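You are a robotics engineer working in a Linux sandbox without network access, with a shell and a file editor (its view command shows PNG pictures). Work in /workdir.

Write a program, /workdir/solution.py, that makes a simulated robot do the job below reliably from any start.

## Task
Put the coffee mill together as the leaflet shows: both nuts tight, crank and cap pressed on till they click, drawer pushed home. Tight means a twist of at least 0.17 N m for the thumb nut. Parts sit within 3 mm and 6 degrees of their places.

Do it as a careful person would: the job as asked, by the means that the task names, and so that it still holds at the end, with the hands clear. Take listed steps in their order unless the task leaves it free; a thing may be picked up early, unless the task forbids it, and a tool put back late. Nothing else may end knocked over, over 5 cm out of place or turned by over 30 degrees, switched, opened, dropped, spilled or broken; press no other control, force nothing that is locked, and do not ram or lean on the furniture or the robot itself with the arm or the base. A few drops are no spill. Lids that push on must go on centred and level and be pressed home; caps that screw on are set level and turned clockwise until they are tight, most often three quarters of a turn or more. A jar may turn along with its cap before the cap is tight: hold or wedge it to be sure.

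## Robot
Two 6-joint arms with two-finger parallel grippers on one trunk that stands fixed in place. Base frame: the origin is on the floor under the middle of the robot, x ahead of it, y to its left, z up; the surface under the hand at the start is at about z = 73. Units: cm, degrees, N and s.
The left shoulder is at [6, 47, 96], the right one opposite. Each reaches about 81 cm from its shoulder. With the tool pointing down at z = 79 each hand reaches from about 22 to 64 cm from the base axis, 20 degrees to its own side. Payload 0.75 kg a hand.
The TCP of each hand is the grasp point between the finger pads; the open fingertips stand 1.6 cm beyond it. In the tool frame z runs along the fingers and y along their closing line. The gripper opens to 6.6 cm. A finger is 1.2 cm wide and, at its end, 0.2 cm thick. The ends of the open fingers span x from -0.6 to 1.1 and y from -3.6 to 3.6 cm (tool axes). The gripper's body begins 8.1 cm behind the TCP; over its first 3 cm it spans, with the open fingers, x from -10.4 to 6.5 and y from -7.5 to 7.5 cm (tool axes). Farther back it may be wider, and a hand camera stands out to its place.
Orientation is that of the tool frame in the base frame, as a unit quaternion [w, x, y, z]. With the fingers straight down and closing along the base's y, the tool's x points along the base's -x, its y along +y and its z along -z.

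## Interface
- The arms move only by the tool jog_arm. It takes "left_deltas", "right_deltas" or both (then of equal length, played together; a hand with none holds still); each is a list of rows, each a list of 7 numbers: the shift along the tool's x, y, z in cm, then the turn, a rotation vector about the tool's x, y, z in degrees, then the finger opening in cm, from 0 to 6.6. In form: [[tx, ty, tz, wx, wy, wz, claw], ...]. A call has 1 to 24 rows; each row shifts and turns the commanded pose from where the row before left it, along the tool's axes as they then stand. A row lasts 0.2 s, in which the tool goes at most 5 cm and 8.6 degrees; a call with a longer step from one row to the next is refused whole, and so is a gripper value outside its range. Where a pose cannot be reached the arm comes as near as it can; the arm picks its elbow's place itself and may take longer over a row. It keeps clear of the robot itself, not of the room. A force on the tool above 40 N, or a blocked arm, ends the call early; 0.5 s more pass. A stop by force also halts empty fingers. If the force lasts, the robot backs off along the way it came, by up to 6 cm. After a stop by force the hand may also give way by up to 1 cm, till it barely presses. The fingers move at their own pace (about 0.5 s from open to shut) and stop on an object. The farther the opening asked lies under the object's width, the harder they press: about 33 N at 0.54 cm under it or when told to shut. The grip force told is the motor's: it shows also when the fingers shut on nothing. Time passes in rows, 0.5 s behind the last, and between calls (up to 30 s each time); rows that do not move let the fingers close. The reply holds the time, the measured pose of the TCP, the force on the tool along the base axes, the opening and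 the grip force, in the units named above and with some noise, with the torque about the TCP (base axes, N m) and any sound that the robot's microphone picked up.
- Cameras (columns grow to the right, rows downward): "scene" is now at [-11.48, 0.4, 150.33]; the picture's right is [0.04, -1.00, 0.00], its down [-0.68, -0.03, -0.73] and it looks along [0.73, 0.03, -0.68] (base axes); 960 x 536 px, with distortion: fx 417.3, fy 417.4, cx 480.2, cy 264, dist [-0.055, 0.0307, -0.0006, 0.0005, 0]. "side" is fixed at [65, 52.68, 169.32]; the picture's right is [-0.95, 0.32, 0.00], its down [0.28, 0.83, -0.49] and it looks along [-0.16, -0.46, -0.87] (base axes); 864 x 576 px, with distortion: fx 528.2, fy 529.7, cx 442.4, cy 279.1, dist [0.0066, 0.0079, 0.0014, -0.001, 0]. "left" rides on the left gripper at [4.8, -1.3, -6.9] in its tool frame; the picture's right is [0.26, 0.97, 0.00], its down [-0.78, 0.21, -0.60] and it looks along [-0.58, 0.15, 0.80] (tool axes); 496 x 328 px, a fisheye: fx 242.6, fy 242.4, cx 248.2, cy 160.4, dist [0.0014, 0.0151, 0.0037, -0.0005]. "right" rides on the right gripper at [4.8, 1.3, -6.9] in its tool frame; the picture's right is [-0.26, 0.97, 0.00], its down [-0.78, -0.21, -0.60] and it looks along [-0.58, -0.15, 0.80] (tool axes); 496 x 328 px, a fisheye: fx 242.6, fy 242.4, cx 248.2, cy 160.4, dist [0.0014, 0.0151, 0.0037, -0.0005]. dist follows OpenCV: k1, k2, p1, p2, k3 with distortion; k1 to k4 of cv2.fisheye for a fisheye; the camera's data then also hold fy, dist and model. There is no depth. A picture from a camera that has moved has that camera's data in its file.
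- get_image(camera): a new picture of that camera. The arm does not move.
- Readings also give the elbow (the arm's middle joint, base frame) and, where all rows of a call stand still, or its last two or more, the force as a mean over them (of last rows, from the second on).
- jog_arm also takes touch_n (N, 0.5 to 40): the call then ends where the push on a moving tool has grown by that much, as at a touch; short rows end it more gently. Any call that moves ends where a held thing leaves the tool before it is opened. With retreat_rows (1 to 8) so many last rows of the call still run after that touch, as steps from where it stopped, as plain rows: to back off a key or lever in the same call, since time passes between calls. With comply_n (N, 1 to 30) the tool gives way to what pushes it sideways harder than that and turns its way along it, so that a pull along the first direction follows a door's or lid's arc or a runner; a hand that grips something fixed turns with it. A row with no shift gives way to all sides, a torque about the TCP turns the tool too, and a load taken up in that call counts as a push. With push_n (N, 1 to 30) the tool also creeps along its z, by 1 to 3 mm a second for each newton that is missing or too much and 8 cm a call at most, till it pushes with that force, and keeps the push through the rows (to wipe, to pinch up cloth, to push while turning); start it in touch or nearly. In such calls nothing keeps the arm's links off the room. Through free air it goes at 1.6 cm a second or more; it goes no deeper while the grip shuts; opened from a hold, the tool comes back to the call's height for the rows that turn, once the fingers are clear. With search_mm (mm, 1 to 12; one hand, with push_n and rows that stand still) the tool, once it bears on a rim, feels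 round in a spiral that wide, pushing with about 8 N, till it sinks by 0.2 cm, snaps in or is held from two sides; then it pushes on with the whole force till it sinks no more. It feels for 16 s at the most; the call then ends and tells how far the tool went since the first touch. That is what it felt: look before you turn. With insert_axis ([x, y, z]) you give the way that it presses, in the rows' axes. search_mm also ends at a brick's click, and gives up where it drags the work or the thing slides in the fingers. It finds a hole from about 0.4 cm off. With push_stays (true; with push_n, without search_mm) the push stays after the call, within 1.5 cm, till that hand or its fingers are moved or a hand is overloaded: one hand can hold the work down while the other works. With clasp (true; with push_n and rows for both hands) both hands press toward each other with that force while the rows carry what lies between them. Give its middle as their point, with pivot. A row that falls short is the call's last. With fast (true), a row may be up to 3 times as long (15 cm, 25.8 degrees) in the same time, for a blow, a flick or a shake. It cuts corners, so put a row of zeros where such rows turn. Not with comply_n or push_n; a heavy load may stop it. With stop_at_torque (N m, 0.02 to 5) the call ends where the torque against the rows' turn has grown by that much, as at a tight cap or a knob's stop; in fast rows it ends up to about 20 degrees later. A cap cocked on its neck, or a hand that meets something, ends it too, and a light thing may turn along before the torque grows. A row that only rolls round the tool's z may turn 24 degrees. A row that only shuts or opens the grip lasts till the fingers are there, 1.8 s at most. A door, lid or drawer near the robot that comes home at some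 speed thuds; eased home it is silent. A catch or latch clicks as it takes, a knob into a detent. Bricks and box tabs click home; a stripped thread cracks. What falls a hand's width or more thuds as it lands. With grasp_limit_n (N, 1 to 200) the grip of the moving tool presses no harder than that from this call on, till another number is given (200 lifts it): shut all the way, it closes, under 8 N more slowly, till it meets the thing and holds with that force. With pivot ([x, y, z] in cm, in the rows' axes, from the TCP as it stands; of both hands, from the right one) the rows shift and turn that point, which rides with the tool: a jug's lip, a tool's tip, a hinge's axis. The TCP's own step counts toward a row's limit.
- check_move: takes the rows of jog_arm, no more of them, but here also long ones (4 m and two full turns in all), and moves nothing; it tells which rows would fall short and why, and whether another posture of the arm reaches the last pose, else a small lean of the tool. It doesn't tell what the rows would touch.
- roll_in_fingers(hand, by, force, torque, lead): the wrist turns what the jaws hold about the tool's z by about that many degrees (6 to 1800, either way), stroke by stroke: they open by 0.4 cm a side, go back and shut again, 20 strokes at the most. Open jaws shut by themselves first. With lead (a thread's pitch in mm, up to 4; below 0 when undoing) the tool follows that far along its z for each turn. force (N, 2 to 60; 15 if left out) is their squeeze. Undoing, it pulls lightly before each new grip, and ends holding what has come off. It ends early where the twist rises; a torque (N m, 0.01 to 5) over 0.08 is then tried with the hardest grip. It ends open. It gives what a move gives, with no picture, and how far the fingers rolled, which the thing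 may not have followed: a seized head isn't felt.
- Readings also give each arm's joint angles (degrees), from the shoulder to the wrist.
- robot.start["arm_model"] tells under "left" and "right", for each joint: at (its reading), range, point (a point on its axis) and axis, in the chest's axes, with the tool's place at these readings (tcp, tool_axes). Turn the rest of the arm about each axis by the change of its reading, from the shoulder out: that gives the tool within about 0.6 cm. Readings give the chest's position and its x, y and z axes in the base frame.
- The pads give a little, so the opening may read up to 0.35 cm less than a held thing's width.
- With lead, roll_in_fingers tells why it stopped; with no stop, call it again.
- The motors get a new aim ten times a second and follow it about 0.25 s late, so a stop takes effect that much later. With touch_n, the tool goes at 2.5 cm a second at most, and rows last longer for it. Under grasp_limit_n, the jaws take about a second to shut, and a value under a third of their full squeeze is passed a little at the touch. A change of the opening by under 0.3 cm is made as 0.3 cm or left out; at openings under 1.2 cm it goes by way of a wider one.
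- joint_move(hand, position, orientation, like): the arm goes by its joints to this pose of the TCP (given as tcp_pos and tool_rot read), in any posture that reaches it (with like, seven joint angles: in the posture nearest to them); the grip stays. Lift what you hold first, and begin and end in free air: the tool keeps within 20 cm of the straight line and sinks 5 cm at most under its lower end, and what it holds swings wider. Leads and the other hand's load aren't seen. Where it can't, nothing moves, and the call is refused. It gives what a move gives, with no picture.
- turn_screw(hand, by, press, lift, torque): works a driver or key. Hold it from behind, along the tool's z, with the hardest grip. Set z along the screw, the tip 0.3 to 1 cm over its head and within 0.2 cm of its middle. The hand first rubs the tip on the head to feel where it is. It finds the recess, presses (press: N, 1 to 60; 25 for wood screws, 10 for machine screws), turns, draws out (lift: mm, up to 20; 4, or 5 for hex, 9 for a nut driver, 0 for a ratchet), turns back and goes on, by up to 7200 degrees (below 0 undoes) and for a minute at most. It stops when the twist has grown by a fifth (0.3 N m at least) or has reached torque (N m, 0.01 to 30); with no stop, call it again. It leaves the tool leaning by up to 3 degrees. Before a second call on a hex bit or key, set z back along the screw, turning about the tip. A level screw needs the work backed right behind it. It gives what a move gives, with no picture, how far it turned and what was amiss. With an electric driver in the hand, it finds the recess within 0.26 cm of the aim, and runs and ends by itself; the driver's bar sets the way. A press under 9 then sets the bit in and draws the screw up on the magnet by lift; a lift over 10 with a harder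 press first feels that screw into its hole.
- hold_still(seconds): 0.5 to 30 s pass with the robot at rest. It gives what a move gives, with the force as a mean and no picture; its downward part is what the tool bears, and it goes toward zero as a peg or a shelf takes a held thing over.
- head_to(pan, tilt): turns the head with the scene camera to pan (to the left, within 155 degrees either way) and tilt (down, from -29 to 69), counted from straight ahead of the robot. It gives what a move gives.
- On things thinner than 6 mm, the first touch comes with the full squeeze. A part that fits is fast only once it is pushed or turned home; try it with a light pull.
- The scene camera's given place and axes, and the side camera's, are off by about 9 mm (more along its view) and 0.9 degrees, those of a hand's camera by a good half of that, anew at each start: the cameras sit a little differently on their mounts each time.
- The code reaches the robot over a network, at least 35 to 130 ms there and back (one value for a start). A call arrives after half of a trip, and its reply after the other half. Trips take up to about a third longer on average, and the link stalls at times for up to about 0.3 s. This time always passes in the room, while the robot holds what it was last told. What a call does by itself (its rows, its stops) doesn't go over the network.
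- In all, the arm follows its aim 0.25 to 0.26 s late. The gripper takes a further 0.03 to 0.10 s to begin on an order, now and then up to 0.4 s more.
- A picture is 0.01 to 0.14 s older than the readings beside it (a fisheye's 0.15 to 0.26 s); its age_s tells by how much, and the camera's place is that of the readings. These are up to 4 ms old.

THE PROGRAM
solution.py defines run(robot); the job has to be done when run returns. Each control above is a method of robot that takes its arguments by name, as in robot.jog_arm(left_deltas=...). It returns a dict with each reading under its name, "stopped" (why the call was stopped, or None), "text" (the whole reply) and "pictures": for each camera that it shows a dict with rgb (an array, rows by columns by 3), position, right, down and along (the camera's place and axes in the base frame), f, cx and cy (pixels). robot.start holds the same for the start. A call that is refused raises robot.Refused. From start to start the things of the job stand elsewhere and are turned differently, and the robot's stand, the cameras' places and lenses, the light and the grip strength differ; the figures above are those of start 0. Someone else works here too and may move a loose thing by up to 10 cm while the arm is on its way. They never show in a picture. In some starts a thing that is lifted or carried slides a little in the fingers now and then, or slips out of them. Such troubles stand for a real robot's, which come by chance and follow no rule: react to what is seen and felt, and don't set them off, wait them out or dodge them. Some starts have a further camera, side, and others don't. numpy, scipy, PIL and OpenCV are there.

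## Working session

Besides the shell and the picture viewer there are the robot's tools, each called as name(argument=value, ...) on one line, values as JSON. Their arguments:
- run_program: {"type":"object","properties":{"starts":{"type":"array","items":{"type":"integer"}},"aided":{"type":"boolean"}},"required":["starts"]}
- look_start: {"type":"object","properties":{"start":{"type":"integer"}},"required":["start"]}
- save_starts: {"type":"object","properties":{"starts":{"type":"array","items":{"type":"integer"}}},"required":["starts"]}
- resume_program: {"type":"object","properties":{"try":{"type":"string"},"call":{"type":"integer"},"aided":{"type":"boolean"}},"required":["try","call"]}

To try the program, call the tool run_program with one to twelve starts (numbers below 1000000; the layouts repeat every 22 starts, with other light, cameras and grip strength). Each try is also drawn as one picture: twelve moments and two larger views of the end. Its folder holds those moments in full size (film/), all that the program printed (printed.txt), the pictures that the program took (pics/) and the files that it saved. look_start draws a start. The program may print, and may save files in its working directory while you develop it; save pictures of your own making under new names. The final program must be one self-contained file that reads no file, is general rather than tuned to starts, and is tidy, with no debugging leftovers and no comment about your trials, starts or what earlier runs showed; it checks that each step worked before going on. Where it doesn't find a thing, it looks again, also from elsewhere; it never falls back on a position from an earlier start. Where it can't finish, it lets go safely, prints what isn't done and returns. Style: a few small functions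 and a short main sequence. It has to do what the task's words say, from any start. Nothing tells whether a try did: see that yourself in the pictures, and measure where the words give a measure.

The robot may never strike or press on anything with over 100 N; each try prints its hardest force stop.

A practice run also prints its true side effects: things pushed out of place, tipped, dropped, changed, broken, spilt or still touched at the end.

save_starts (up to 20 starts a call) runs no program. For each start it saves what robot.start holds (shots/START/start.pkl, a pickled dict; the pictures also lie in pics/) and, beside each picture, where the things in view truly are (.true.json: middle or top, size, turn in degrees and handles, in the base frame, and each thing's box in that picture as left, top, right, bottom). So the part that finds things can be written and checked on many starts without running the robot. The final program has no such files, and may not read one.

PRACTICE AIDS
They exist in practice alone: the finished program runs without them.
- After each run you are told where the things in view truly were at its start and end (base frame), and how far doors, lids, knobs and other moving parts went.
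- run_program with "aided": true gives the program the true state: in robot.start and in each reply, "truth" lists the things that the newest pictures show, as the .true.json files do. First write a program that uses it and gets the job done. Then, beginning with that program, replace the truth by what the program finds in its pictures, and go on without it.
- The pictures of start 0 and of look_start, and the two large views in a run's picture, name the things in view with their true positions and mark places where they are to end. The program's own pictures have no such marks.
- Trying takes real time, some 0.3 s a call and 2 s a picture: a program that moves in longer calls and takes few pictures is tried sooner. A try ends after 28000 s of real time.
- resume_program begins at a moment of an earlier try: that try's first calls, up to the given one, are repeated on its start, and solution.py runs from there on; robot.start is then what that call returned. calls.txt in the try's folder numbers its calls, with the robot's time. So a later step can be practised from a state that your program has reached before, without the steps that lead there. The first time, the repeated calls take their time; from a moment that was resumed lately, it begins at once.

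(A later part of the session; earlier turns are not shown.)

```bash
cd /workdir && cat src/a_geom.py src/b_parts.py
```

```text
import contextlib
import functools
import itertools

import cv2
import numpy as np
from scipy.optimize import least_squares
from scipy.sparse.csgraph import shortest_path
from scipy.spatial import ConvexHull
from scipy.spatial.distance import cdist
from scipy.spatial.transform import Rotation

# ---------------------------------------------------------------- poses (4 x 4 matrices; cm and degrees)

X, Y, Z = np.eye(3)
inv, norm = np.linalg.inv, np.linalg.norm


def unit(v):
    return v / (norm(v, axis=-1, keepdims=True) + 1e-12)


def wrap(angle):
    return (angle + 180) % 360 - 180


def bearing(v):
    return np.degrees(np.arctan2(v[..., 1], v[..., 0]))


def angle_between(a, b):
    return np.degrees(np.arccos(np.clip((unit(a) * unit(b)).sum(-1), -1, 1)))


def shift(v):
    v = np.asarray(v, float)
    T = np.tile(np.eye(4), v.shape[:-1] + (1, 1))
    T[..., :3, 3] = v
    return T


def turn(vector):
    """The pose that turns by this rotation vector."""
    vector = np.asarray(vector, float)
    T = shift(np.zeros_like(vector))
    T[..., :3, :3] = Rotation.from_rotvec(vector.reshape(-1, 3), degrees=True).as_matrix().reshape(T.shape[:-2] + (3, 3))
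    return T


def spin(axis, angle):
    return turn(np.multiply.outer(angle, axis))


def turn_of(T):
    vector = Rotation.from_matrix(T[..., :3, :3].reshape(-1, 3, 3)).as_rotvec(degrees=True)
    return vector.reshape(T.shape[:-2] + (3,))


def place(T):
    return T[..., :3, 3]


def axis_z(T):
    return T[..., :3, 2]


def carry(T, points):
    return points @ np.swapaxes(T[..., :3, :3], -1, -2) + (T[:3, 3] if T.ndim == 2 else T[..., None, :3, 3])


def nudge(T, step):
    """T shifted by step[:3] and turned about its own origin by step[3:], both along the outer axes."""
    return shift(place(T) + step[..., :3]) @ turn(step[..., 3:]) @ shift(-place(T)) @ T


def difference(goal, T):
    """The step by which nudge takes T to goal."""
    return np.concatenate([place(goal) - place(T), turn_of(goal @ inv(T))], -1)


def aim(azimuth, tilt, roll=0.0):
    """The turn of a tool that points down, leans by tilt toward azimuth and is rolled about itself."""
    return spin(Z, azimuth) @ spin(Y, 180 - np.asarray(tilt, float)) @ spin(Z, roll)


# ---------------------------------------------------------------- solids


class Lathe:
    """A solid of revolution about its z; the (r, z) outline runs counter-clockwise."""

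    def __init__(self, paint, outline, at=np.eye(4)):
        self.paint, self.at, self.back = paint, at, inv(at)
        self.a = np.array(outline, float)
        self.d = np.roll(self.a, -1, 0) - self.a
        self.d[self.d[:, 1] == 0, 1] = 2e-3
        self.n = unit(self.d[:, ::-1] * [1, -1])
        self.wall = self.a[:, 0] + self.d[:, 0] / 2 > 0
        around = spin(Z, np.arange(0, 360, 15.0))[:, :3, 0]
        self.corners = np.concatenate([r * around + z * Z for r, z in self.a])

    def edges(self, eye, step):
        """Points, tangents and validity of the creases and contours that face the eye."""
        parts = []
        for i, (r, z) in enumerate(self.a):
            if r > 0:
                phi = np.linspace(0, 2 * np.pi, max(8, int(2 * np.pi * r / step)), endpoint=False)
                out = np.stack([np.cos(phi), np.sin(phi), 0 * phi], 1)
                p = r * out + z * Z
                front = [((n[0] * out + n[1] * Z) * (eye - p)).sum(1) > 0 for n in self.n[[i - 1, i]]]
                sharp = self.n[i - 1] @ self.n[i] < 0.75
                parts.append((p, np.cross(Z, out), (front[0] ^ front[1]) | (front[0] & sharp)))
            if self.wall[i] and self.n[i, 0] > 0.2:
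                cosine = (self.n[i] @ (r, z - eye[2])) / (self.n[i, 0] * np.hypot(*eye[:2]) + 1e-9)
                count = max(1, int(norm(self.d[i]) / step + 0.5))
                rz = self.a[i] + self.d[i] * ((np.arange(count) + 0.5) / count)[:, None]
                for sign in (-1, 1):
                    phi = np.arctan2(eye[1], eye[0]) + sign * np.arccos(np.clip(cosine, -1, 1))
                    plane = np.array([[np.cos(phi), np.sin(phi), 0], Z])
                    parts.append((rz @ plane, np.tile(unit(self.d[i]) @ plane, (count, 1)), np.full(count, abs(cosine) < 1)))
        return [np.concatenate(column) for column in zip(*parts)]

    def hit(self, eye, rays):
        """The multiple of each ray at which it first meets the solid."""
        (r, z), (dr, dz) = self.a[self.wall].T, self.d[self.wall].T
        u, v = r * dz + dr * (eye[2] - z), dr * rays[:, 2:]
        a = dz ** 2 * (rays[:, :2] ** 2).sum(1, keepdims=True) - v * v
        b = dz ** 2 * (rays[:, :2] @ eye[:2])[:, None] - u * v
        with np.errstate(invalid="ignore", divide="ignore"):
            root = np.sqrt(b * b - a * (dz ** 2 * (eye[:2] @ eye[:2]) - u * u))
            t = np.stack([(root - b) / a, (-root - b) / a])
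            along = (eye[2] + t * rays[:, 2:] - z) / dz
            return np.where((t > 0) & (along >= 0) & (along <= 1), t, np.inf).min((0, 2))

    def distance(self, points):
        """Signed distance from the solid."""
        r = np.hypot(points[:, 0], points[:, 1])[:, None] - self.a[self.wall, 0]
        z = points[:, 2:] - self.a[self.wall, 1]
        dr, dz = self.d[self.wall].T
        along = np.clip((r * dr + z * dz) / (dr * dr + dz * dz), 0, 1)
        inside = (((z < 0) != (z < dz)) & (r < dr * z / dz)).sum(1) % 2
        return np.sqrt(((r - along * dr) ** 2 + (z - along * dz) ** 2).min(1)) * (1 - 2 * inside)


class Hull:
    """The convex solid round some corners."""

    def __init__(self, paint, corners, at=np.eye(4)):
        self.paint, self.at, self.back, self.corners = paint, at, inv(at), np.array(corners, float)
        hull = ConvexHull(self.corners)
        self.planes = np.unique(hull.equations.round(6), axis=0)
        self.lines = []
        for i, (face, others) in enumerate(zip(hull.simplices, hull.neighbors)):
            for k, j in enumerate(others):
                normals = hull.equations[[i, j], :3]
                if i < j and normals[0] @ normals[1] < 0.9999:
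                    self.lines.append((*self.corners[np.delete(face, k)], normals))

    def edges(self, eye, step):
        parts = []
        for a, b, normals in self.lines:
            count = max(1, int(norm(b - a) / step))
            front = normals @ (eye - a) > 0
            shown = front[0] != front[1] or (front[0] and normals[0] @ normals[1] < 0.75)
            parts.append((a + np.outer((np.arange(count) + 0.5) / count, b - a), np.tile(unit(b - a), (count, 1)), np.full(count, shown)))
        return [np.concatenate(column) for column in zip(*parts)]

    def hit(self, eye, rays):
        slope = rays @ self.planes[:, :3].T + 1e-12
        t = -(self.planes[:, :3] @ eye + self.planes[:, 3]) / slope
        enter, leave = np.where(slope < 0, t, -np.inf).max(1), np.where(slope > 0, t, np.inf).min(1)
        return np.where((enter < leave) & (enter > 0), enter, np.inf)

    def distance(self, points):
        return (points @ self.planes[:, :3].T + self.planes[:, 3]).max(1)


def block(paint, xs, ys, zs, at=np.eye(4)):
    return Hull(paint, list(itertools.product(xs, ys, zs)), at)


class Shape:
    """Solids that move as one; all arguments and results are in the shape's own frame."""

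    def __init__(self, *solids):
        self.solids = solids
        self.corners = np.concatenate([carry(s.at, s.corners) for s in solids])
        self.middle = (self.corners.min(0) + self.corners.max(0)) / 2
        self.radius = norm(self.corners - self.middle, axis=1).max()

    def edges(self, eye, step):
        parts = [(s, *s.edges(carry(s.back, eye), step)) for s in self.solids]
        return [np.concatenate(column) for column in zip(*[(carry(s.at, p), t @ s.at[:3, :3].T, ok) for s, p, t, ok in parts])]

    def hits(self, eye, rays):
        """For each solid, the multiple of each ray at which it is met."""
        found = np.full((len(self.solids), len(rays)), np.inf)
        near = norm(np.cross(unit(rays), self.middle - eye), axis=1) < self.radius
        if near.any():
            found[:, near] = [s.hit(carry(s.back, eye), rays[near] @ s.at[:3, :3]) for s in self.solids]
        return found

    def distance(self, points):
        return np.min([s.distance(carry(s.back, points)) for s in self.solids], 0)


# ---------------------------------------------------------------- the mill and its parts

TABLE, BOARD_TOP, BOX_TOP, STUD_TOP, SPINDLE_TOP = -1.5, 0.0, 7.6, 9.33, 17.6   # heights in the mill's frame
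BOARD_X, BOARD_Y = (-14, 12), (-35, 35)
STUDS = [(-4.44, 4.44), (4.44, -4.44)]
FINGERTIP = 1.6

BOARD = Shape(block("board", BOARD_X, BOARD_Y, (TABLE, BOARD_TOP)))
BOX = Shape(block("walnut", (-6.4, 6.4), (-6.4, 6.4), (0, 0.95)),
            *[block("walnut", (-5.6, 5.6), (2.92 * side, 5.6 * side), (0.95, 4.6)) for side in (1, -1)],
            block("walnut", (-5.6, 5.6), (-5.6, 5.6), (4.6, 6.88)),
            block("brass", (-5.62, -5.1), (-3.05, 3.05), (5.14, 6.51)),
            block("walnut", (-5.98, 5.98), (-5.98, 5.98), (6.88, BOX_TOP)),
            Lathe("iron", [(1.35, 0), (2.09, 0), (2.09, 0.72), (1.5, 0.72), (1.35, 0.57)], shift(BOX_TOP * Z)),
            *[Lathe("steel", [(0, 0), (0.29, 0), (0.29, 1.65), (0.21, 1.73), (0, 1.73)], shift([*at, BOX_TOP])) for at in STUDS])


class Kind:
    """A sort of part; its frame has the origin under the middle of the end that goes in first.

    seats: where it goes, in the mill's frame. gates: distances from there, along `way`, at which it must be lined up.
    turns: turns that leave it as it was. rests: turns in which it lies on a flat top.
    pinches: (point, closing line, width, fit for seating) of the ways to hold it.
    proud: how far it stands out of its seat until it is screwed or pushed home. hang: how far it may do so at most.
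    """

    def __init__(self, name, shape, seats, gates, turns, rests, pinches, depths=(0.45, 0.9), way=Z, proud=0.0, hang=0.3):
        self.name, self.shape, self.seats, self.gates = name, shape, seats, gates
        self.way, self.proud, self.hang = way, proud, hang
        self.turns, self.rests, self.skin = turns, rests, shape.edges(99 * Z + X, 0.4 * shape.radius)[0]
        grasps = [(shift(point) @ line @ spin(Y, lean) @ shift(Z * (depth - FINGERTIP)), width, seating, depth)
                  for point, line, width, seating in pinches for depth in depths for lean in LEANS]
        self.grasps, self.widths, self.seating, self.depths = map(np.array, zip(*grasps))


LEANS = np.arange(0, 360, 6)
ROUND, HALF, NONE = spin(Z, np.arange(0, 360, 12)), spin(Z, np.array([0, 180])), spin(Z, np.array([0]))
UP, SIDE, DOWN = spin(X, np.array([0, 90, 180]))
ACROSS, ENDWISE = UP, SIDE                                                      # closing lines: along a part's y or z

SPINDLE = Kind("burr spindle", Shape(
    Lathe("iron", [(0, 0), (1.29, 0), (1.29, 0.79), (0.68, 2.62), (0, 2.62)]),
    Lathe("steel", [(0, 2.62), (0.49, 2.62), (0.49, 7.78), (0.34, 7.78), (0.34, 9.96), (0, 9.96)])),
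    [shift(BOX_TOP * Z)], [0.72], ROUND, [UP, spin(X, 95.9)], [(5.2 * Z, ACROSS, 1.0, True)], (1.2,))
RING = Kind("burr ring", Shape(
    Lathe("iron", [(1.46, 0), (2.1, 0), (2.1, 1.57), (1.71, 1.57), (1.4, 1.28)])),
    [shift(8.32 * Z)], [9.28, 1.8], ROUND, [UP, SIDE, DOWN], [(z * Z, ACROSS, 4.1, True) for z in (0.8, 1.1)])
HOPPER = Kind("bean hopper", Shape(
    Lathe("red", [(2.24, 0), (2.61, 0), (2.66, 2), (2.79, 3.2), (2.91, 5.39), (2.64, 5.39), (2.5, 3.2), (2.2, 2)]),
    *[block("red", (2.45 * side, 7.3 * side), (-0.97, 0.97), (0, 0.31)) for side in (1, -1)],
    *[Lathe("red", [(0.33, 0), (0.35, 0), (0.35, 0.315), (0.33, 0.315)], shift(6.28 * side * X)) for side in (1, -1)]),
    [shift(BOX_TOP * Z) @ spin(Z, -45)], [10, 2.27, 1.73], HALF, [UP, spin(X, 86.5), spin(X, -86.5), DOWN],
    [(4.3 * Z, spin(Z, line), 5.68, True) for line in range(0, 180, 15)], (0.9,))
NUT = Kind("thumb nut", Shape(
    Lathe("brass", [(0.32, 0), (0.63, 0), (0.63, 0.43), (1.235, 0.43), (1.235, 1.55), (0.32, 1.55)])),
    [shift([*at, 8.02]) for at in STUDS], [1.31], ROUND, [UP, SIDE, DOWN],
    [(z * Z, ACROSS, 2.4, True) for z in (0.7, 1.0, 1.2)] + [(0.78 * Z, ENDWISE, 1.55, False)], proud=0.6, hang=1.08)
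LID = Kind("hopper lid", Shape(
    Lathe("brass", [(0.53, 0), (2.4, 0), (2.4, 0.56), (2.9, 0.56), (2.91, 1.51), (1.0, 1.72), (0.53, 1.72)])),
    [shift(12.4 * Z)], [5.2, 3.0], ROUND, [UP, SIDE, DOWN], [(z * Z, ACROSS, 5.6, True) for z in (0.95, 1.2)])
COLLAR = Kind("setting collar", Shape(
    Lathe("iron", [(0.65, 0), (1.585, 0), (1.585, 1.18), (0.65, 1.18), (0.5, 1.03), (0.5, 0.15)])),
    [shift(14.12 * Z)], [3.48, 1.28], np.concatenate([ROUND, ROUND @ shift(1.18 * Z) @ DOWN]), [UP, SIDE],
    [(z * Z, ACROSS, 3.1, True) for z in (0.6, 0.85)] + [(0.59 * Z, ENDWISE, 1.18, False)])
KNOB = (7.35, 0, 1.95)
CRANK = Kind("mill crank", Shape(
    Lathe("steel", [(0.4, 0), (1.0, 0), (1.0, 1.22), (0.4, 1.22)]),
    block("steel", (0.75, 8.1), (-0.59, 0.59), (0.01, 0.4)),
    Lathe("wood", [(0, 0.4), (0.68, 0.4), (1.19, 1.35), (1.19, 2.42), (1.0, 3.24), (0, 3.24)], shift(7.35 * X))),
    [shift(15.38 * Z) @ spin(Z, -90)], [2.22], NONE, [UP, spin(X, 85), spin(X, -85), DOWN @ spin(Y, 14)],
    [(Z, spin(Z, line), 2.04, True) for line in range(-45, 46, 15)]
    + [(KNOB, spin(Z, line), 2.42, False) for line in range(0, 180, 30)] + [((7.35, 0, 1.62), ENDWISE, 3.24, False)],
    proud=0.2, hang=1.4)
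CAP = Kind("spindle cap", Shape(
    Lathe("brass", [(0.36, 0), (0.88, 0), (0.89, 1.05), (0.81, 1.52), (0.42, 1.8), (0, 1.8), (0, 1), (0.36, 1)])),
    [shift(16.6 * Z)], [1.0], ROUND, [UP, SIDE, DOWN],
    [(z * Z, ACROSS, 1.8, True) for z in (0.7, 0.95)] + [(0.9 * Z, ENDWISE, 1.8, False)], proud=0.2, hang=0.7)
DRAWER = Kind("grounds drawer", Shape(
    block("walnut", (-3.3, 3.3), (-9.09, -8.57), (0, 3.9)),
    *[block("wood", (2.46 * side, 2.8 * side), (-8.57, 0), (0, 3.41)) for side in (1, -1)],
    *[block("wood", (-2.46, 2.46), ys, (0, 3.41)) for ys in ((-8.57, -8.23), (-0.34, 0))],
    block("wood", (-2.46, 2.46), (-8.23, -0.34), (0, 0.34)),
    Lathe("brass", [(0, 0), (0.36, 0), (0.36, 0.98), (0.77, 0.98), (0.77, 2.06), (0.62, 2.21), (0, 2.21)], shift([0, -9.09, 2.06]) @ spin(X, 90))),
    [shift([2.97, 0, 0.95]) @ spin(Z, -90)], [8.57], NONE, [UP],
    [((0, -10.67, 2.06), spin(Z, -90), 1.54, True), ((0, -4.57, 2.6), spin(Z, -90), 5.6, False)], (0.9,), -X, proud=4.2, hang=5.8)

STEPS = [(SPINDLE, 0), (RING, 0), (HOPPER, 0), (NUT, 0), (NUT, 1), (LID, 0), (COLLAR, 0), (CRANK, 0), (CAP, 0), (DRAWER, 0)]
```

```bash
cd /workdir && cat src/c_vision.py src/d_arm.py
```

```text
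# ---------------------------------------------------------------- fitting shapes to pictures


class Body:
    """A pose, perhaps with a shape and riding on a parent. fit may move it by about `slack` (6 spreads)."""

    def __init__(self, shape, pose, slack=None, parent=None):
        self.shape, self.pose, self.parent = shape, pose, parent
        self.loosen(slack)

    def loosen(self, slack):
        self.anchor, self.slack = self.pose, None if slack is None else np.repeat(np.array(slack, float), 6 // len(slack))
        return self

    def chain(self):
        return [self] + (self.parent.chain() if self.parent else [])

    def world(self):
        return self.parent.world() @ self.pose if self.parent else self.pose


def tones(rgb):
    """Brightness, redness and yellowness, on a scale on which light and shade shift only the first."""
    return np.log(rgb + 25) @ np.float32([[0.35, 1.0, 0.5], [0.45, -1.0, 0.5], [0.2, 0, -1.0]])


def camera_pose(picture):
    T = shift(picture["position"])
    T[:3, :3] = Rotation.from_matrix(np.stack([picture[k] for k in ("right", "down", "along")], 1)).as_matrix()
    return T


class View:
    """A picture, the body of the camera that took it and the bodies that may hide others in it."""

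    def __init__(self, picture, camera, screens=()):
        self.picture, self.camera, self.screens = picture, camera, list(screens)
        self.f, self.fisheye = picture["f"], picture["model"] == "fisheye"
        self.rgb = cv2.GaussianBlur(picture["rgb"].astype(np.float32), (0, 0), 0.7)
        self.size = np.array(self.rgb.shape[1::-1])

    def eye(self):
        return place(self.camera.world())

    def project(self, points):
        x, y, z = np.moveaxis(carry(inv(self.camera.world()), points), -1, 0)
        k, p = self.picture["dist"], self.picture
        if self.fisheye:
            r = np.hypot(x, y) + 1e-9
            theta = np.arctan2(r, z)
            scale = theta * np.polyval([*k[3::-1], 1], np.minimum(theta, 1.5) ** 2) / r
            u, v = x * scale, y * scale
        else:
            x, y = x / np.maximum(z, 1), y / np.maximum(z, 1)
            r2 = x * x + y * y
            scale = np.polyval([k[4], k[1], k[0], 1], r2)
            u = x * scale + 2 * k[2] * x * y + k[3] * (r2 + 2 * x * x)
            v = y * scale + 2 * k[3] * x * y + k[2] * (r2 + 2 * y * y)
        return np.stack([p["f"] * u + p["cx"], p["fy"] * v + p["cy"]], -1)

    def rays(self, pixels):
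        p = self.picture
        matrix = np.array([[p["f"], 0, p["cx"]], [0, p["fy"], p["cy"]], [0, 0, 1]])
        undistort = cv2.fisheye.undistortPoints if self.fisheye else cv2.undistortPoints
        flat = undistort(np.reshape(pixels, (-1, 1, 2)).astype(float), matrix, np.array(p["dist"], float))[:, 0]
        return unit(np.c_[flat, np.ones(len(flat))]) @ self.camera.world()[:3, :3].T

    def point_at(self, pixel, height):
        """The point at this height that shows at this pixel."""
        ray = self.rays(pixel)[0]
        return self.eye() + ray * (height - self.eye()[2]) / min(ray[2], -0.05)

    def covers(self, pixels, margin=4):
        inside = ((pixels > margin) & (pixels < self.size - 1 - margin)).all(-1)
        return inside & (norm(pixels - self.size / 2, axis=-1) < 258 - margin) if self.fisheye else inside

    def sample(self, image, pixels):
        rows = pixels.reshape(len(pixels), -1, 2).astype(np.float32)
        found = cv2.remap(image, rows, None, cv2.INTER_LINEAR, borderMode=cv2.BORDER_REPLICATE)
        return found.reshape(pixels.shape[:-1] + image.shape[2:])

    def unhidden(self, points, bodies):
        rays, clear = points - self.eye(), np.ones(len(points), bool)
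        limit = 1 - 0.12 / norm(rays, axis=1)
        for body in bodies:
            T = body.world()
            clear &= body.shape.hits(carry(inv(T), self.eye()), rays @ T[:3, :3]).min(0) > limit
        return clear

    def outline(self, body, spacing=4):
        """The body's edge points that this view should show, with their tangents, in the body's frame."""
        T = body.world()
        eye = carry(inv(T), self.eye())
        points, tangents, ok = body.shape.edges(eye, spacing * max(8, norm(eye - body.shape.middle)) / self.f)
        ok &= self.covers(self.project(carry(T, points)))
        points, tangents = points[ok], tangents[ok]
        ok = self.unhidden(carry(T, points), {body, *self.screens})
        return points[ok], tangents[ok]

    def trace(self, body, points, tangents):
        """Pixels and unit normals of edge points."""
        pixels = self.project(carry(body.world(), points))
        along = unit(self.project(carry(body.world(), points + 0.01 * tangents)) - pixels)
        return pixels, along[:, ::-1] * [1, -1]

    def contrast(self, pixels, normals, reach):
        """Offsets along the normals in half pixels, and how sharply the tones and the plain values change there."""
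        offsets = np.arange(-2 * reach - 2, 2 * reach + 3) / 2
        line = pixels[:, None] + offsets[:, None] * normals[:, None]
        rgb = sum(self.sample(self.rgb, line + s * normals[:, None, ::-1] * [1, -1]) for s in (-1.3, 0, 1.3)) / 3
        return offsets[2:-2], *[norm(c[:, 3:-1] - c[:, 1:-3], axis=2) * self.covers(line[:, 2:-2], 2) for c in (tones(rgb), rgb)]

    def nearest_edges(self, pixels, normals, reach):
        """How far along its normal each pixel's best edge lies, and how clear that edge is (0 to 1)."""
        offsets, change, plain = self.contrast(pixels, normals, reach)
        left, mid, right, change = plain[:, :-2], plain[:, 1:-1], plain[:, 2:], change[:, 1:-1]
        clarity = np.where((mid > left) & (mid >= right), change ** 2 / (change ** 2 + 0.04 ** 2), 0)
        best = (clarity * change ** 0.25 * np.exp(-(offsets[1:-1] / reach) ** 2)).argmax(1)[:, None]
        left, mid, right, clarity = [np.take_along_axis(a, best, 1)[:, 0] for a in (left, mid, right, clarity)]
        return offsets[1 + best[:, 0]] + 0.25 * np.clip((right - left) / (2 * mid - left - right + 1e-6), -1, 1), clarity


def edge_rows(view, body, points, tangents, free, reach):
    """Derivatives, offsets and clarity of one body's edge points in one view."""
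    pixels, normals = view.trace(body, points, tangents)
    offsets, clarity = view.nearest_edges(pixels, normals, reach)
    points = carry(body.world(), points)
    slope = ((view.project(points + 0.01 * np.eye(3)[:, None]) - pixels) * normals).sum(-1).T / 0.01
    rows = np.zeros((len(points), len(free), 6))
    for i, node in enumerate(free):
        sign = (node in body.chain()) - (node in view.camera.chain())
        if sign:
            axes = node.parent.world()[:3, :3] if node.parent else np.eye(3)
            rows[:, i] = sign * np.hstack([slope @ axes, np.radians(np.cross(points - place(node.world()), slope)) @ axes])
    return rows.reshape(len(points), -1), offsets, clarity


def loose_bodies(sightings):
    return list(dict.fromkeys(n for view, body in sightings for n in body.chain() + view.camera.chain() if n.slack is not None))


def set_poses(bodies, poses):
    for body, pose in zip(bodies, poses):
        body.pose = pose


def fit(sightings, reaches=(8, 6, 4, 3, 2, 2)):
    """Moves all loose bodies and cameras of the (view, body) pairs until the bodies' edges lie on the pictures' edges.

    Each body gets `support`, the share of its edge `points` that were found; each loose one `spread`, its covariance.
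    """
    sightings = list(sightings)
    free = loose_bodies(sightings)
    prior = np.ravel([n.slack for n in free]) ** -2.0
    marks = {body: [] for _, body in sightings}
    for turn_no, reach in enumerate(reaches):
        if turn_no % 2 == 0:
            outlines = [o for o in [(v, b, *v.outline(b)) for v, b in sightings] if len(o[2])]
        if not outlines:
            break
        found = [edge_rows(*o, free, reach) for o in outlines]
        rows, offsets, clarity = [np.concatenate(column) for column in zip(*found)]
        clarity = clarity * np.concatenate([np.full(len(o[2]), min(1, 120 / len(o[2]))) for o in outlines])
        pull = prior * np.concatenate([difference(n.anchor, n.pose) for n in free])
        step = np.zeros(len(prior))
        for scale in (reach, reach / 2, reach / 4, reach / 4):
            weighted = rows.T * (clarity / (1 + ((offsets - rows @ step) / scale) ** 2) / (0.5 * reach) ** 2)
            information = weighted @ rows + np.diag(prior)
            step = np.linalg.solve(information, weighted @ offsets + pull)
        for i, node in enumerate(free):
            node.pose = nudge(node.pose, step[6 * i:6 * i + 6])
            node.spread = inv(information)[6 * i:6 * i + 6, 6 * i:6 * i + 6]
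    for k, outline in enumerate(outlines):
        rows, offsets, clarity = found[k]
        marks[outline[1]].extend(clarity * np.exp(-(offsets - rows @ step) ** 2))
    for body, mark in marks.items():
        body.points, body.support = len(mark), sum(mark) / (len(mark) + 8)
    return sum(map(sum, marks.values())) / (sum(map(len, marks.values())) + 8)


def slide(view, bodies, reach):
    """The shift in pixels that lays the bodies' outline best on the picture's edges, and the mean clarity there."""
    traces = [view.trace(b, *view.outline(b, 6)) for b in bodies]
    pixels, normals = [np.concatenate(column) for column in zip(*traces)]
    if not len(pixels):
        return np.zeros(2), 0.0
    offsets, change, _ = view.contrast(pixels, normals, int(1.5 * reach) + 1)
    clarity = cv2.GaussianBlur(change ** 2 / (change ** 2 + 0.06 ** 2), (9, 1), 0)
    grid = np.mgrid[-reach:reach + 1, -reach:reach + 1].reshape(2, -1).T
    score = np.take_along_axis(clarity, np.rint(2 * (normals @ grid.T - offsets[0])).astype(int), 1).mean(0)
    best = (score * (1 - 0.1 * (grid ** 2).sum(1) / reach ** 2)).argmax()
    return grid[best], score[best]


# ---------------------------------------------------------------- the arms

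UPPER_ARM, FOREARM, WRIST_TO_TOOL, ELBOW_OFFSET = 30.58, 30.0, 19.98, 11.25
JOINT_RANGE = np.array([[-120, -80, 30, -165, 12, -168], [120, 68.5, 160, 165, 120, 168]])
WIDE_OPEN = 6.6
TOOL = shift([0.41, 0, -0.12])                              # the fingers' own frame in that of the readings
SOFTNESS = np.array([0.115, 0.115, 0.1, 0.4, 0.26, 0.5])    # degrees that a joint gives for each N cm per degree


class Trouble(Exception):
    """Something that stops the present step."""


def forward(shoulder, q):
    waist, lift, elbow, twist, pitch, roll = np.moveaxis(q, -1, 0)
    return (shift(shoulder) @ spin(Z, waist) @ spin(Y, lift + ELBOW_OFFSET) @ shift(UPPER_ARM * Z) @ spin(Y, elbow - ELBOW_OFFSET)
            @ shift(FOREARM * Z) @ spin(Z, twist) @ spin(Y, pitch) @ spin(Z, roll) @ shift(WRIST_TO_TOOL * Z))


def inverse(shoulder, T):
    """The joints for a tool pose; out of reach, the elbow comes out straight."""
    wrist = place(T) - WRIST_TO_TOOL * axis_z(T) - shoulder
    span = np.minimum(norm(wrist, axis=-1), UPPER_ARM + FOREARM - 1e-6)
    elbow = np.degrees(np.arccos(np.clip((span ** 2 - UPPER_ARM ** 2 - FOREARM ** 2) / (2 * UPPER_ARM * FOREARM), -1, 1)))
    lift = angle_between(wrist, Z) - np.degrees(np.arcsin(FOREARM * np.sin(np.radians(elbow)) / span))
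    M = spin(Y, -lift - elbow) @ spin(Z, -bearing(wrist)) @ T
    return np.stack([bearing(wrist), lift - ELBOW_OFFSET, elbow + ELBOW_OFFSET, bearing(axis_z(M)),
                     angle_between(axis_z(M), Z), bearing(M[..., 2, :2] * [-1, 1])], -1)


def lag(q):
    """How far the joints' aims must lead them: the mean, and what friction adds in the way that they move."""
    reach = norm(place(forward(np.zeros(3), q))[:2]) / 60
    return np.array([0, 0.41 - 1.56 * reach, -0.5, 0, -0.1, 0]), np.array([0.11, 0.13 + 0.75 * reach, 0.4, 0.17, 0.14, 0.13])


def strain(q):
    """A cost that grows toward the ends of the joints' useful range and is infinite beyond them."""
    margin = np.minimum(q - JOINT_RANGE[0], JOINT_RANGE[1] - q)
    return np.where(margin.min(-1) > 0, np.exp(-np.abs(margin) / [5, 5, 9, 10, 8, 10]).sum(-1), np.inf)


def finger_section(z):
    """The ends in x and in y of a finger's cross-section."""
    back = (FINGERTIP - z) / 5.3
    return (-0.5 - 1.89 * back, 0.48 + 1.05 * back), (0.52 * back, 0.16 + 2.35 * back)


def finger_shape(side, ends):
    return Shape(Hull("", [(x, side * y, z) for z in ends for x, y in itertools.product(*finger_section(z))]))


def hand_balls():
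    """Balls that fill the hand: x, y, z, radius, and the share of the finger opening that adds to y."""
    balls = [(x, 1.6, z, 1.15) for x in (-1.9, -0.3, 1.3) for z in (-5.2, -7)]
    for z in (1.5, 1.15, 0.7, 0.1, -0.7, -1.6, -2.6, -3.7):
        (left, right), (inner, outer) = finger_section(z)
        r = (outer - inner) / 2
        balls += [(x, inner + r, z, r) for x in np.linspace(left + r, right - r, 3)]
    balls = [(x, side * y, z, r, side / 2) for x, y, z, r in balls for side in (1, -1)]
    balls += [(x, y, -9.7, 1.9, 0) for x in (-1.9, 1.1) for y in (-6, -3, 0, 3, 6)]
    balls += [(x, y, z, 1.9, 0) for x in (-6.3, -9.2) for y in (-1.1, 1.1) for z in (-10.1, -12.7)]
    balls += [(x, y, z, r, 0) for x, z, r in ((4.9, -7.5, 1.3), (3.8, -10, 1.7)) for y in (-1.5, 1.5)]
    return np.array(balls + [(-0.4, 0, z, 3.7, 0) for z in (-13, -17, -21)])


BALLS = hand_balls()
FINGERS = {side: (finger_shape(side, (FINGERTIP, -3.7)), Shape(block("", (-2.7, 2.1), (0.55 * side, 2.65 * side), (-8.1, -3.7))))
           for side in (1, -1)}
PALM = Shape(block("", (-3.4, 2.6), (-7.5, 7.5), (-11, -8)), block("", (-10.8, 2.6), (-2.8, 2.8), (-24, -8.5)))


class Arm:
    """One arm. `hand` is where its fingers truly are: the readings, corrected by `bias` and `tool`.

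    `claim` lists joints that it is about to pass, so that the other arm keeps out of the way.
    """

    def __init__(self, robot, side):
        self.robot, self.side = robot, side
        self.shoulder = np.array([6.0, 47 if side == "left" else -47, 96])
        self.bias, self.tool, self.doubt = np.zeros(6), TOOL, (1.2, 3)
        self.claw, self.load, self.claim, self.clicks = WIDE_OPEN, None, [], 0
        self.read(robot.start)
        self.sent = forward(self.shoulder, self.q + lag(self.q)[0])
        self.given_mount = inv(self.told) @ camera_pose(robot.start["pictures"][side])
        self.mount = inv(self.tool) @ self.given_mount

    def pose_at(self, q):
        return forward(self.shoulder, q + self.bias) @ self.tool

    def joints_for(self, hand):
        return inverse(self.shoulder, hand @ inv(self.tool)) - self.bias

    def read(self, reply):
        told = shift(reply[self.side + "_tcp_pos"])
        told[:3, :3] = Rotation.from_quat(np.roll(reply[self.side + "_tool_rot"], -1)).as_matrix()
        self.gap, self.force, self.torque = [np.array(reply[self.side + name]) for name in ("_finger_gap", "_ft_force", "_torque")]
        self.clicks += any(sound in reply.get("text", "") for sound in ("snap", "click"))
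        self.note(told)

    def note(self, told):
        self.told, self.q = told, inverse(self.shoulder, told)
        self.hand = Body(None, self.pose_at(self.q), self.doubt)
        self.fingers = [Body(FINGERS[side][k], shift(side * self.gap / 2 * Y), parent=self.hand) for k in (0, 1) for side in (1, -1)]
        if self.load:
            self.load.parent = self.hand

    def position(self):
        return place(self.hand.anchor)

    def corrected(self, pose):
        """A pose from the last fit, as the arm's readings will show it."""
        return self.hand.anchor @ inv(self.hand.pose) @ pose

    def balls(self, q, gap):
        """Centres of the balls that fill hand and forearm at these joints, and their radii."""
        hand = self.pose_at(q)
        centres = carry(hand, BALLS[:, :3] + np.multiply.outer(np.multiply.outer(gap, BALLS[:, 4]), Y))
        elbow = self.shoulder + UPPER_ARM * axis_z(spin(Z, q[..., 0]) @ spin(Y, q[..., 1] + ELBOW_OFFSET))
        forearm = np.linspace(elbow, centres[..., -1, :], 5, endpoint=False, axis=-2)
        return np.concatenate([centres, forearm], -2), np.r_[BALLS[:, 3], [3.7] * 5]

    def play(self, poses, **options):
        """Sends the tool's aim through these poses. Returns why it was stopped, if it was."""
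        rows = []
        for goal in poses:
            start, whole = self.sent, difference(goal, self.sent)
            count = int(max(norm(whole[:3]) / 4.8, norm(whole[3:]) / 8.3)) + 1
            for k in range(1, count + 1):
                step = inv(self.sent) @ nudge(start, whole * k / count)
                row = np.r_[place(step), turn_of(step)].round(2)
                self.sent = self.sent @ shift(row[:3]) @ turn(row[3:])
                rows.append([*row.tolist(), float(self.claw)])
        for first in range(0, len(rows), 24):
            reply = self.robot.jog_arm(**{self.side + "_deltas": rows[first:first + 24]}, **options)
            self.read(reply)
            if reply["stopped"] or options:    # the robot has chosen its own aim: the less the hand leans, the more it leads
                self.sent = forward(self.shoulder, self.q + np.clip(1 - self.force[2] / 6.5, 0, 1) * lag(self.q)[0])
            if reply["stopped"]:
                return reply["stopped"]
        return None

    def lead(self):
        return inverse(self.shoulder, self.sent) - self.q

    def grip(self, claw):
        self.claw = min(claw, WIDE_OPEN)
        self.play([self.sent] * 2)

    def relax(self):
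        """Takes back any push, so that the arm just bears itself where it is."""
        self.play([forward(self.shoulder, self.q + lag(self.q)[0])] * 2)

    def feel_for_hole(self):
        """Presses the load down lightly and moves it round in a spiral until it sinks."""
        self.play([self.sent] * 3, push_n=6, search_mm=4, insert_axis=(-self.sent[2, :3]).tolist())
        self.relax()

    def follow(self, path, pace=3.5, claw=None, force=None):
        """Sets the claw, then moves by these joints at `pace` cm a row, leading each by its sag and play.

        A hand that is in touch with something is given the force with which it is to press on that.
        """
        poses, q, lead = [], self.q, self.lead()
        if claw is not None:
            self.claw, poses = claw, [self.sent]
        for goal in path:
            moves, (sag, play) = np.tanh((goal - q) / 0.3), lag(goal)
            before, lead = lead, sag + play * moves + np.clip(lead - sag, -play, play) * (1 - np.abs(moves))
            thrust = 0 if force is None else SOFTNESS * (place(self.pose_at(goal + np.eye(6)) - self.pose_at(goal)) @ force)
            count = int(norm((goal - q) * [1.1, 1.1, 0.8, 0.45, 0.45, 0.45]) / pace) + 1
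            steps = np.linspace(q, goal, count + 1)[int(np.abs(lead - before).max() < 0.2):]
            poses += list(forward(self.shoulder, steps + lead + thrust))
            q = goal
        stopped = self.play(poses + poses[-1:])
        if stopped:
            raise Trouble(f"the {self.side} arm was {stopped.split(';')[0]}")
        if force is None:
            self.sent = forward(self.shoulder, self.q + 0.8 * self.lead() + 0.2 * lead)

    def move_straight(self, goal, pace=1.5):
        whole = difference(goal, self.hand.anchor)
        count = int(max(norm(whole[:3]) / 2.5, norm(whole[3:]) / 8)) + 1
        self.follow(self.joints_for(nudge(self.hand.anchor, np.outer(np.arange(1, count + 1) / count, whole))), pace)

    def withdraw(self, step):
        self.move_straight(shift(step) @ self.hand.anchor)

    def twitch(self, step, tip, way):
        """Makes a small step of the tip, as far as it can with joints that need not first cross their play."""
        weight = np.diag([1, 1, 1, 0.1, 0.1, 0.1])
        weight[:3, :3] -= 0.5 * np.outer(way, way)
        slope = weight @ difference(self.pose_at(self.q + np.eye(6)) @ tip, self.hand.anchor @ tip).T
        lead, moves, (sag, play) = self.lead(), np.linalg.solve(slope, weight @ step), lag(self.q)
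        ahead = np.clip(play - np.sign(moves) * (lead - sag), 0, 2 * play)
        free = np.abs(moves) > [0, 0.2 * ahead[1] * (moves[1] < 0), 0.15 + 0.2 * ahead[2], 0, 0, 0]
        moves[~free], moves[free] = 0, np.linalg.lstsq(slope[:, free], weight @ step, rcond=0.01)[0]
        lead += moves + 0.7 * np.tanh(moves / 0.1) * np.clip(play - np.sign(moves) * (lead - sag), 0, 2 * play)
        return self.play([forward(self.shoulder, self.q + lead)])

    def ease(self, goal, tip=np.eye(4), way=Z, tolerance=0.1, pace=0.3, give=0.7):
        """Brings the tip, a frame on the hand, to goal against `way`, steering by the readings in short steps.

        Returns False where it is held up so that its aim gets `give` cm ahead of it.
        """
        ahead, error = 0.0, difference(goal, self.hand.anchor @ tip)
        for _ in range(12 + int(2 * norm(error[:3]) / pace)):
            left = -error[:3] @ way
            aside = error[:3] + left * way
            if left < 0.08 and (norm(aside) < tolerance or left < -0.12):
                break
            advance = np.clip(0.6 * left, 0.08, pace) if left > 0.08 + 1.5 * max(0, norm(aside) - tolerance) else 0
            stopped = self.twitch(np.r_[0.7 * aside - advance * way, 0.5 * error[3:]], tip, way)
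            error = difference(goal, self.hand.anchor @ tip)
            ahead = max(0.0, ahead + advance - max(0.0, left + error[:3] @ way))
            if stopped or ahead > give:
                return False
        return True

    def press(self, tip, way, limit):
        """Presses the tip against `way`, harder step by step, and keeps it from straying, until something clicks."""
        goal, heard = self.hand.anchor @ tip, self.clicks
        for _ in range(30):
            error = difference(goal, self.hand.anchor @ tip)
            stopped = self.twitch(np.r_[error[:3] - (error[:3] @ way + 0.35) * way, error[3:]], tip, way)
            if self.clicks > heard or stopped or self.force @ way > limit:
                break
        self.relax()
```

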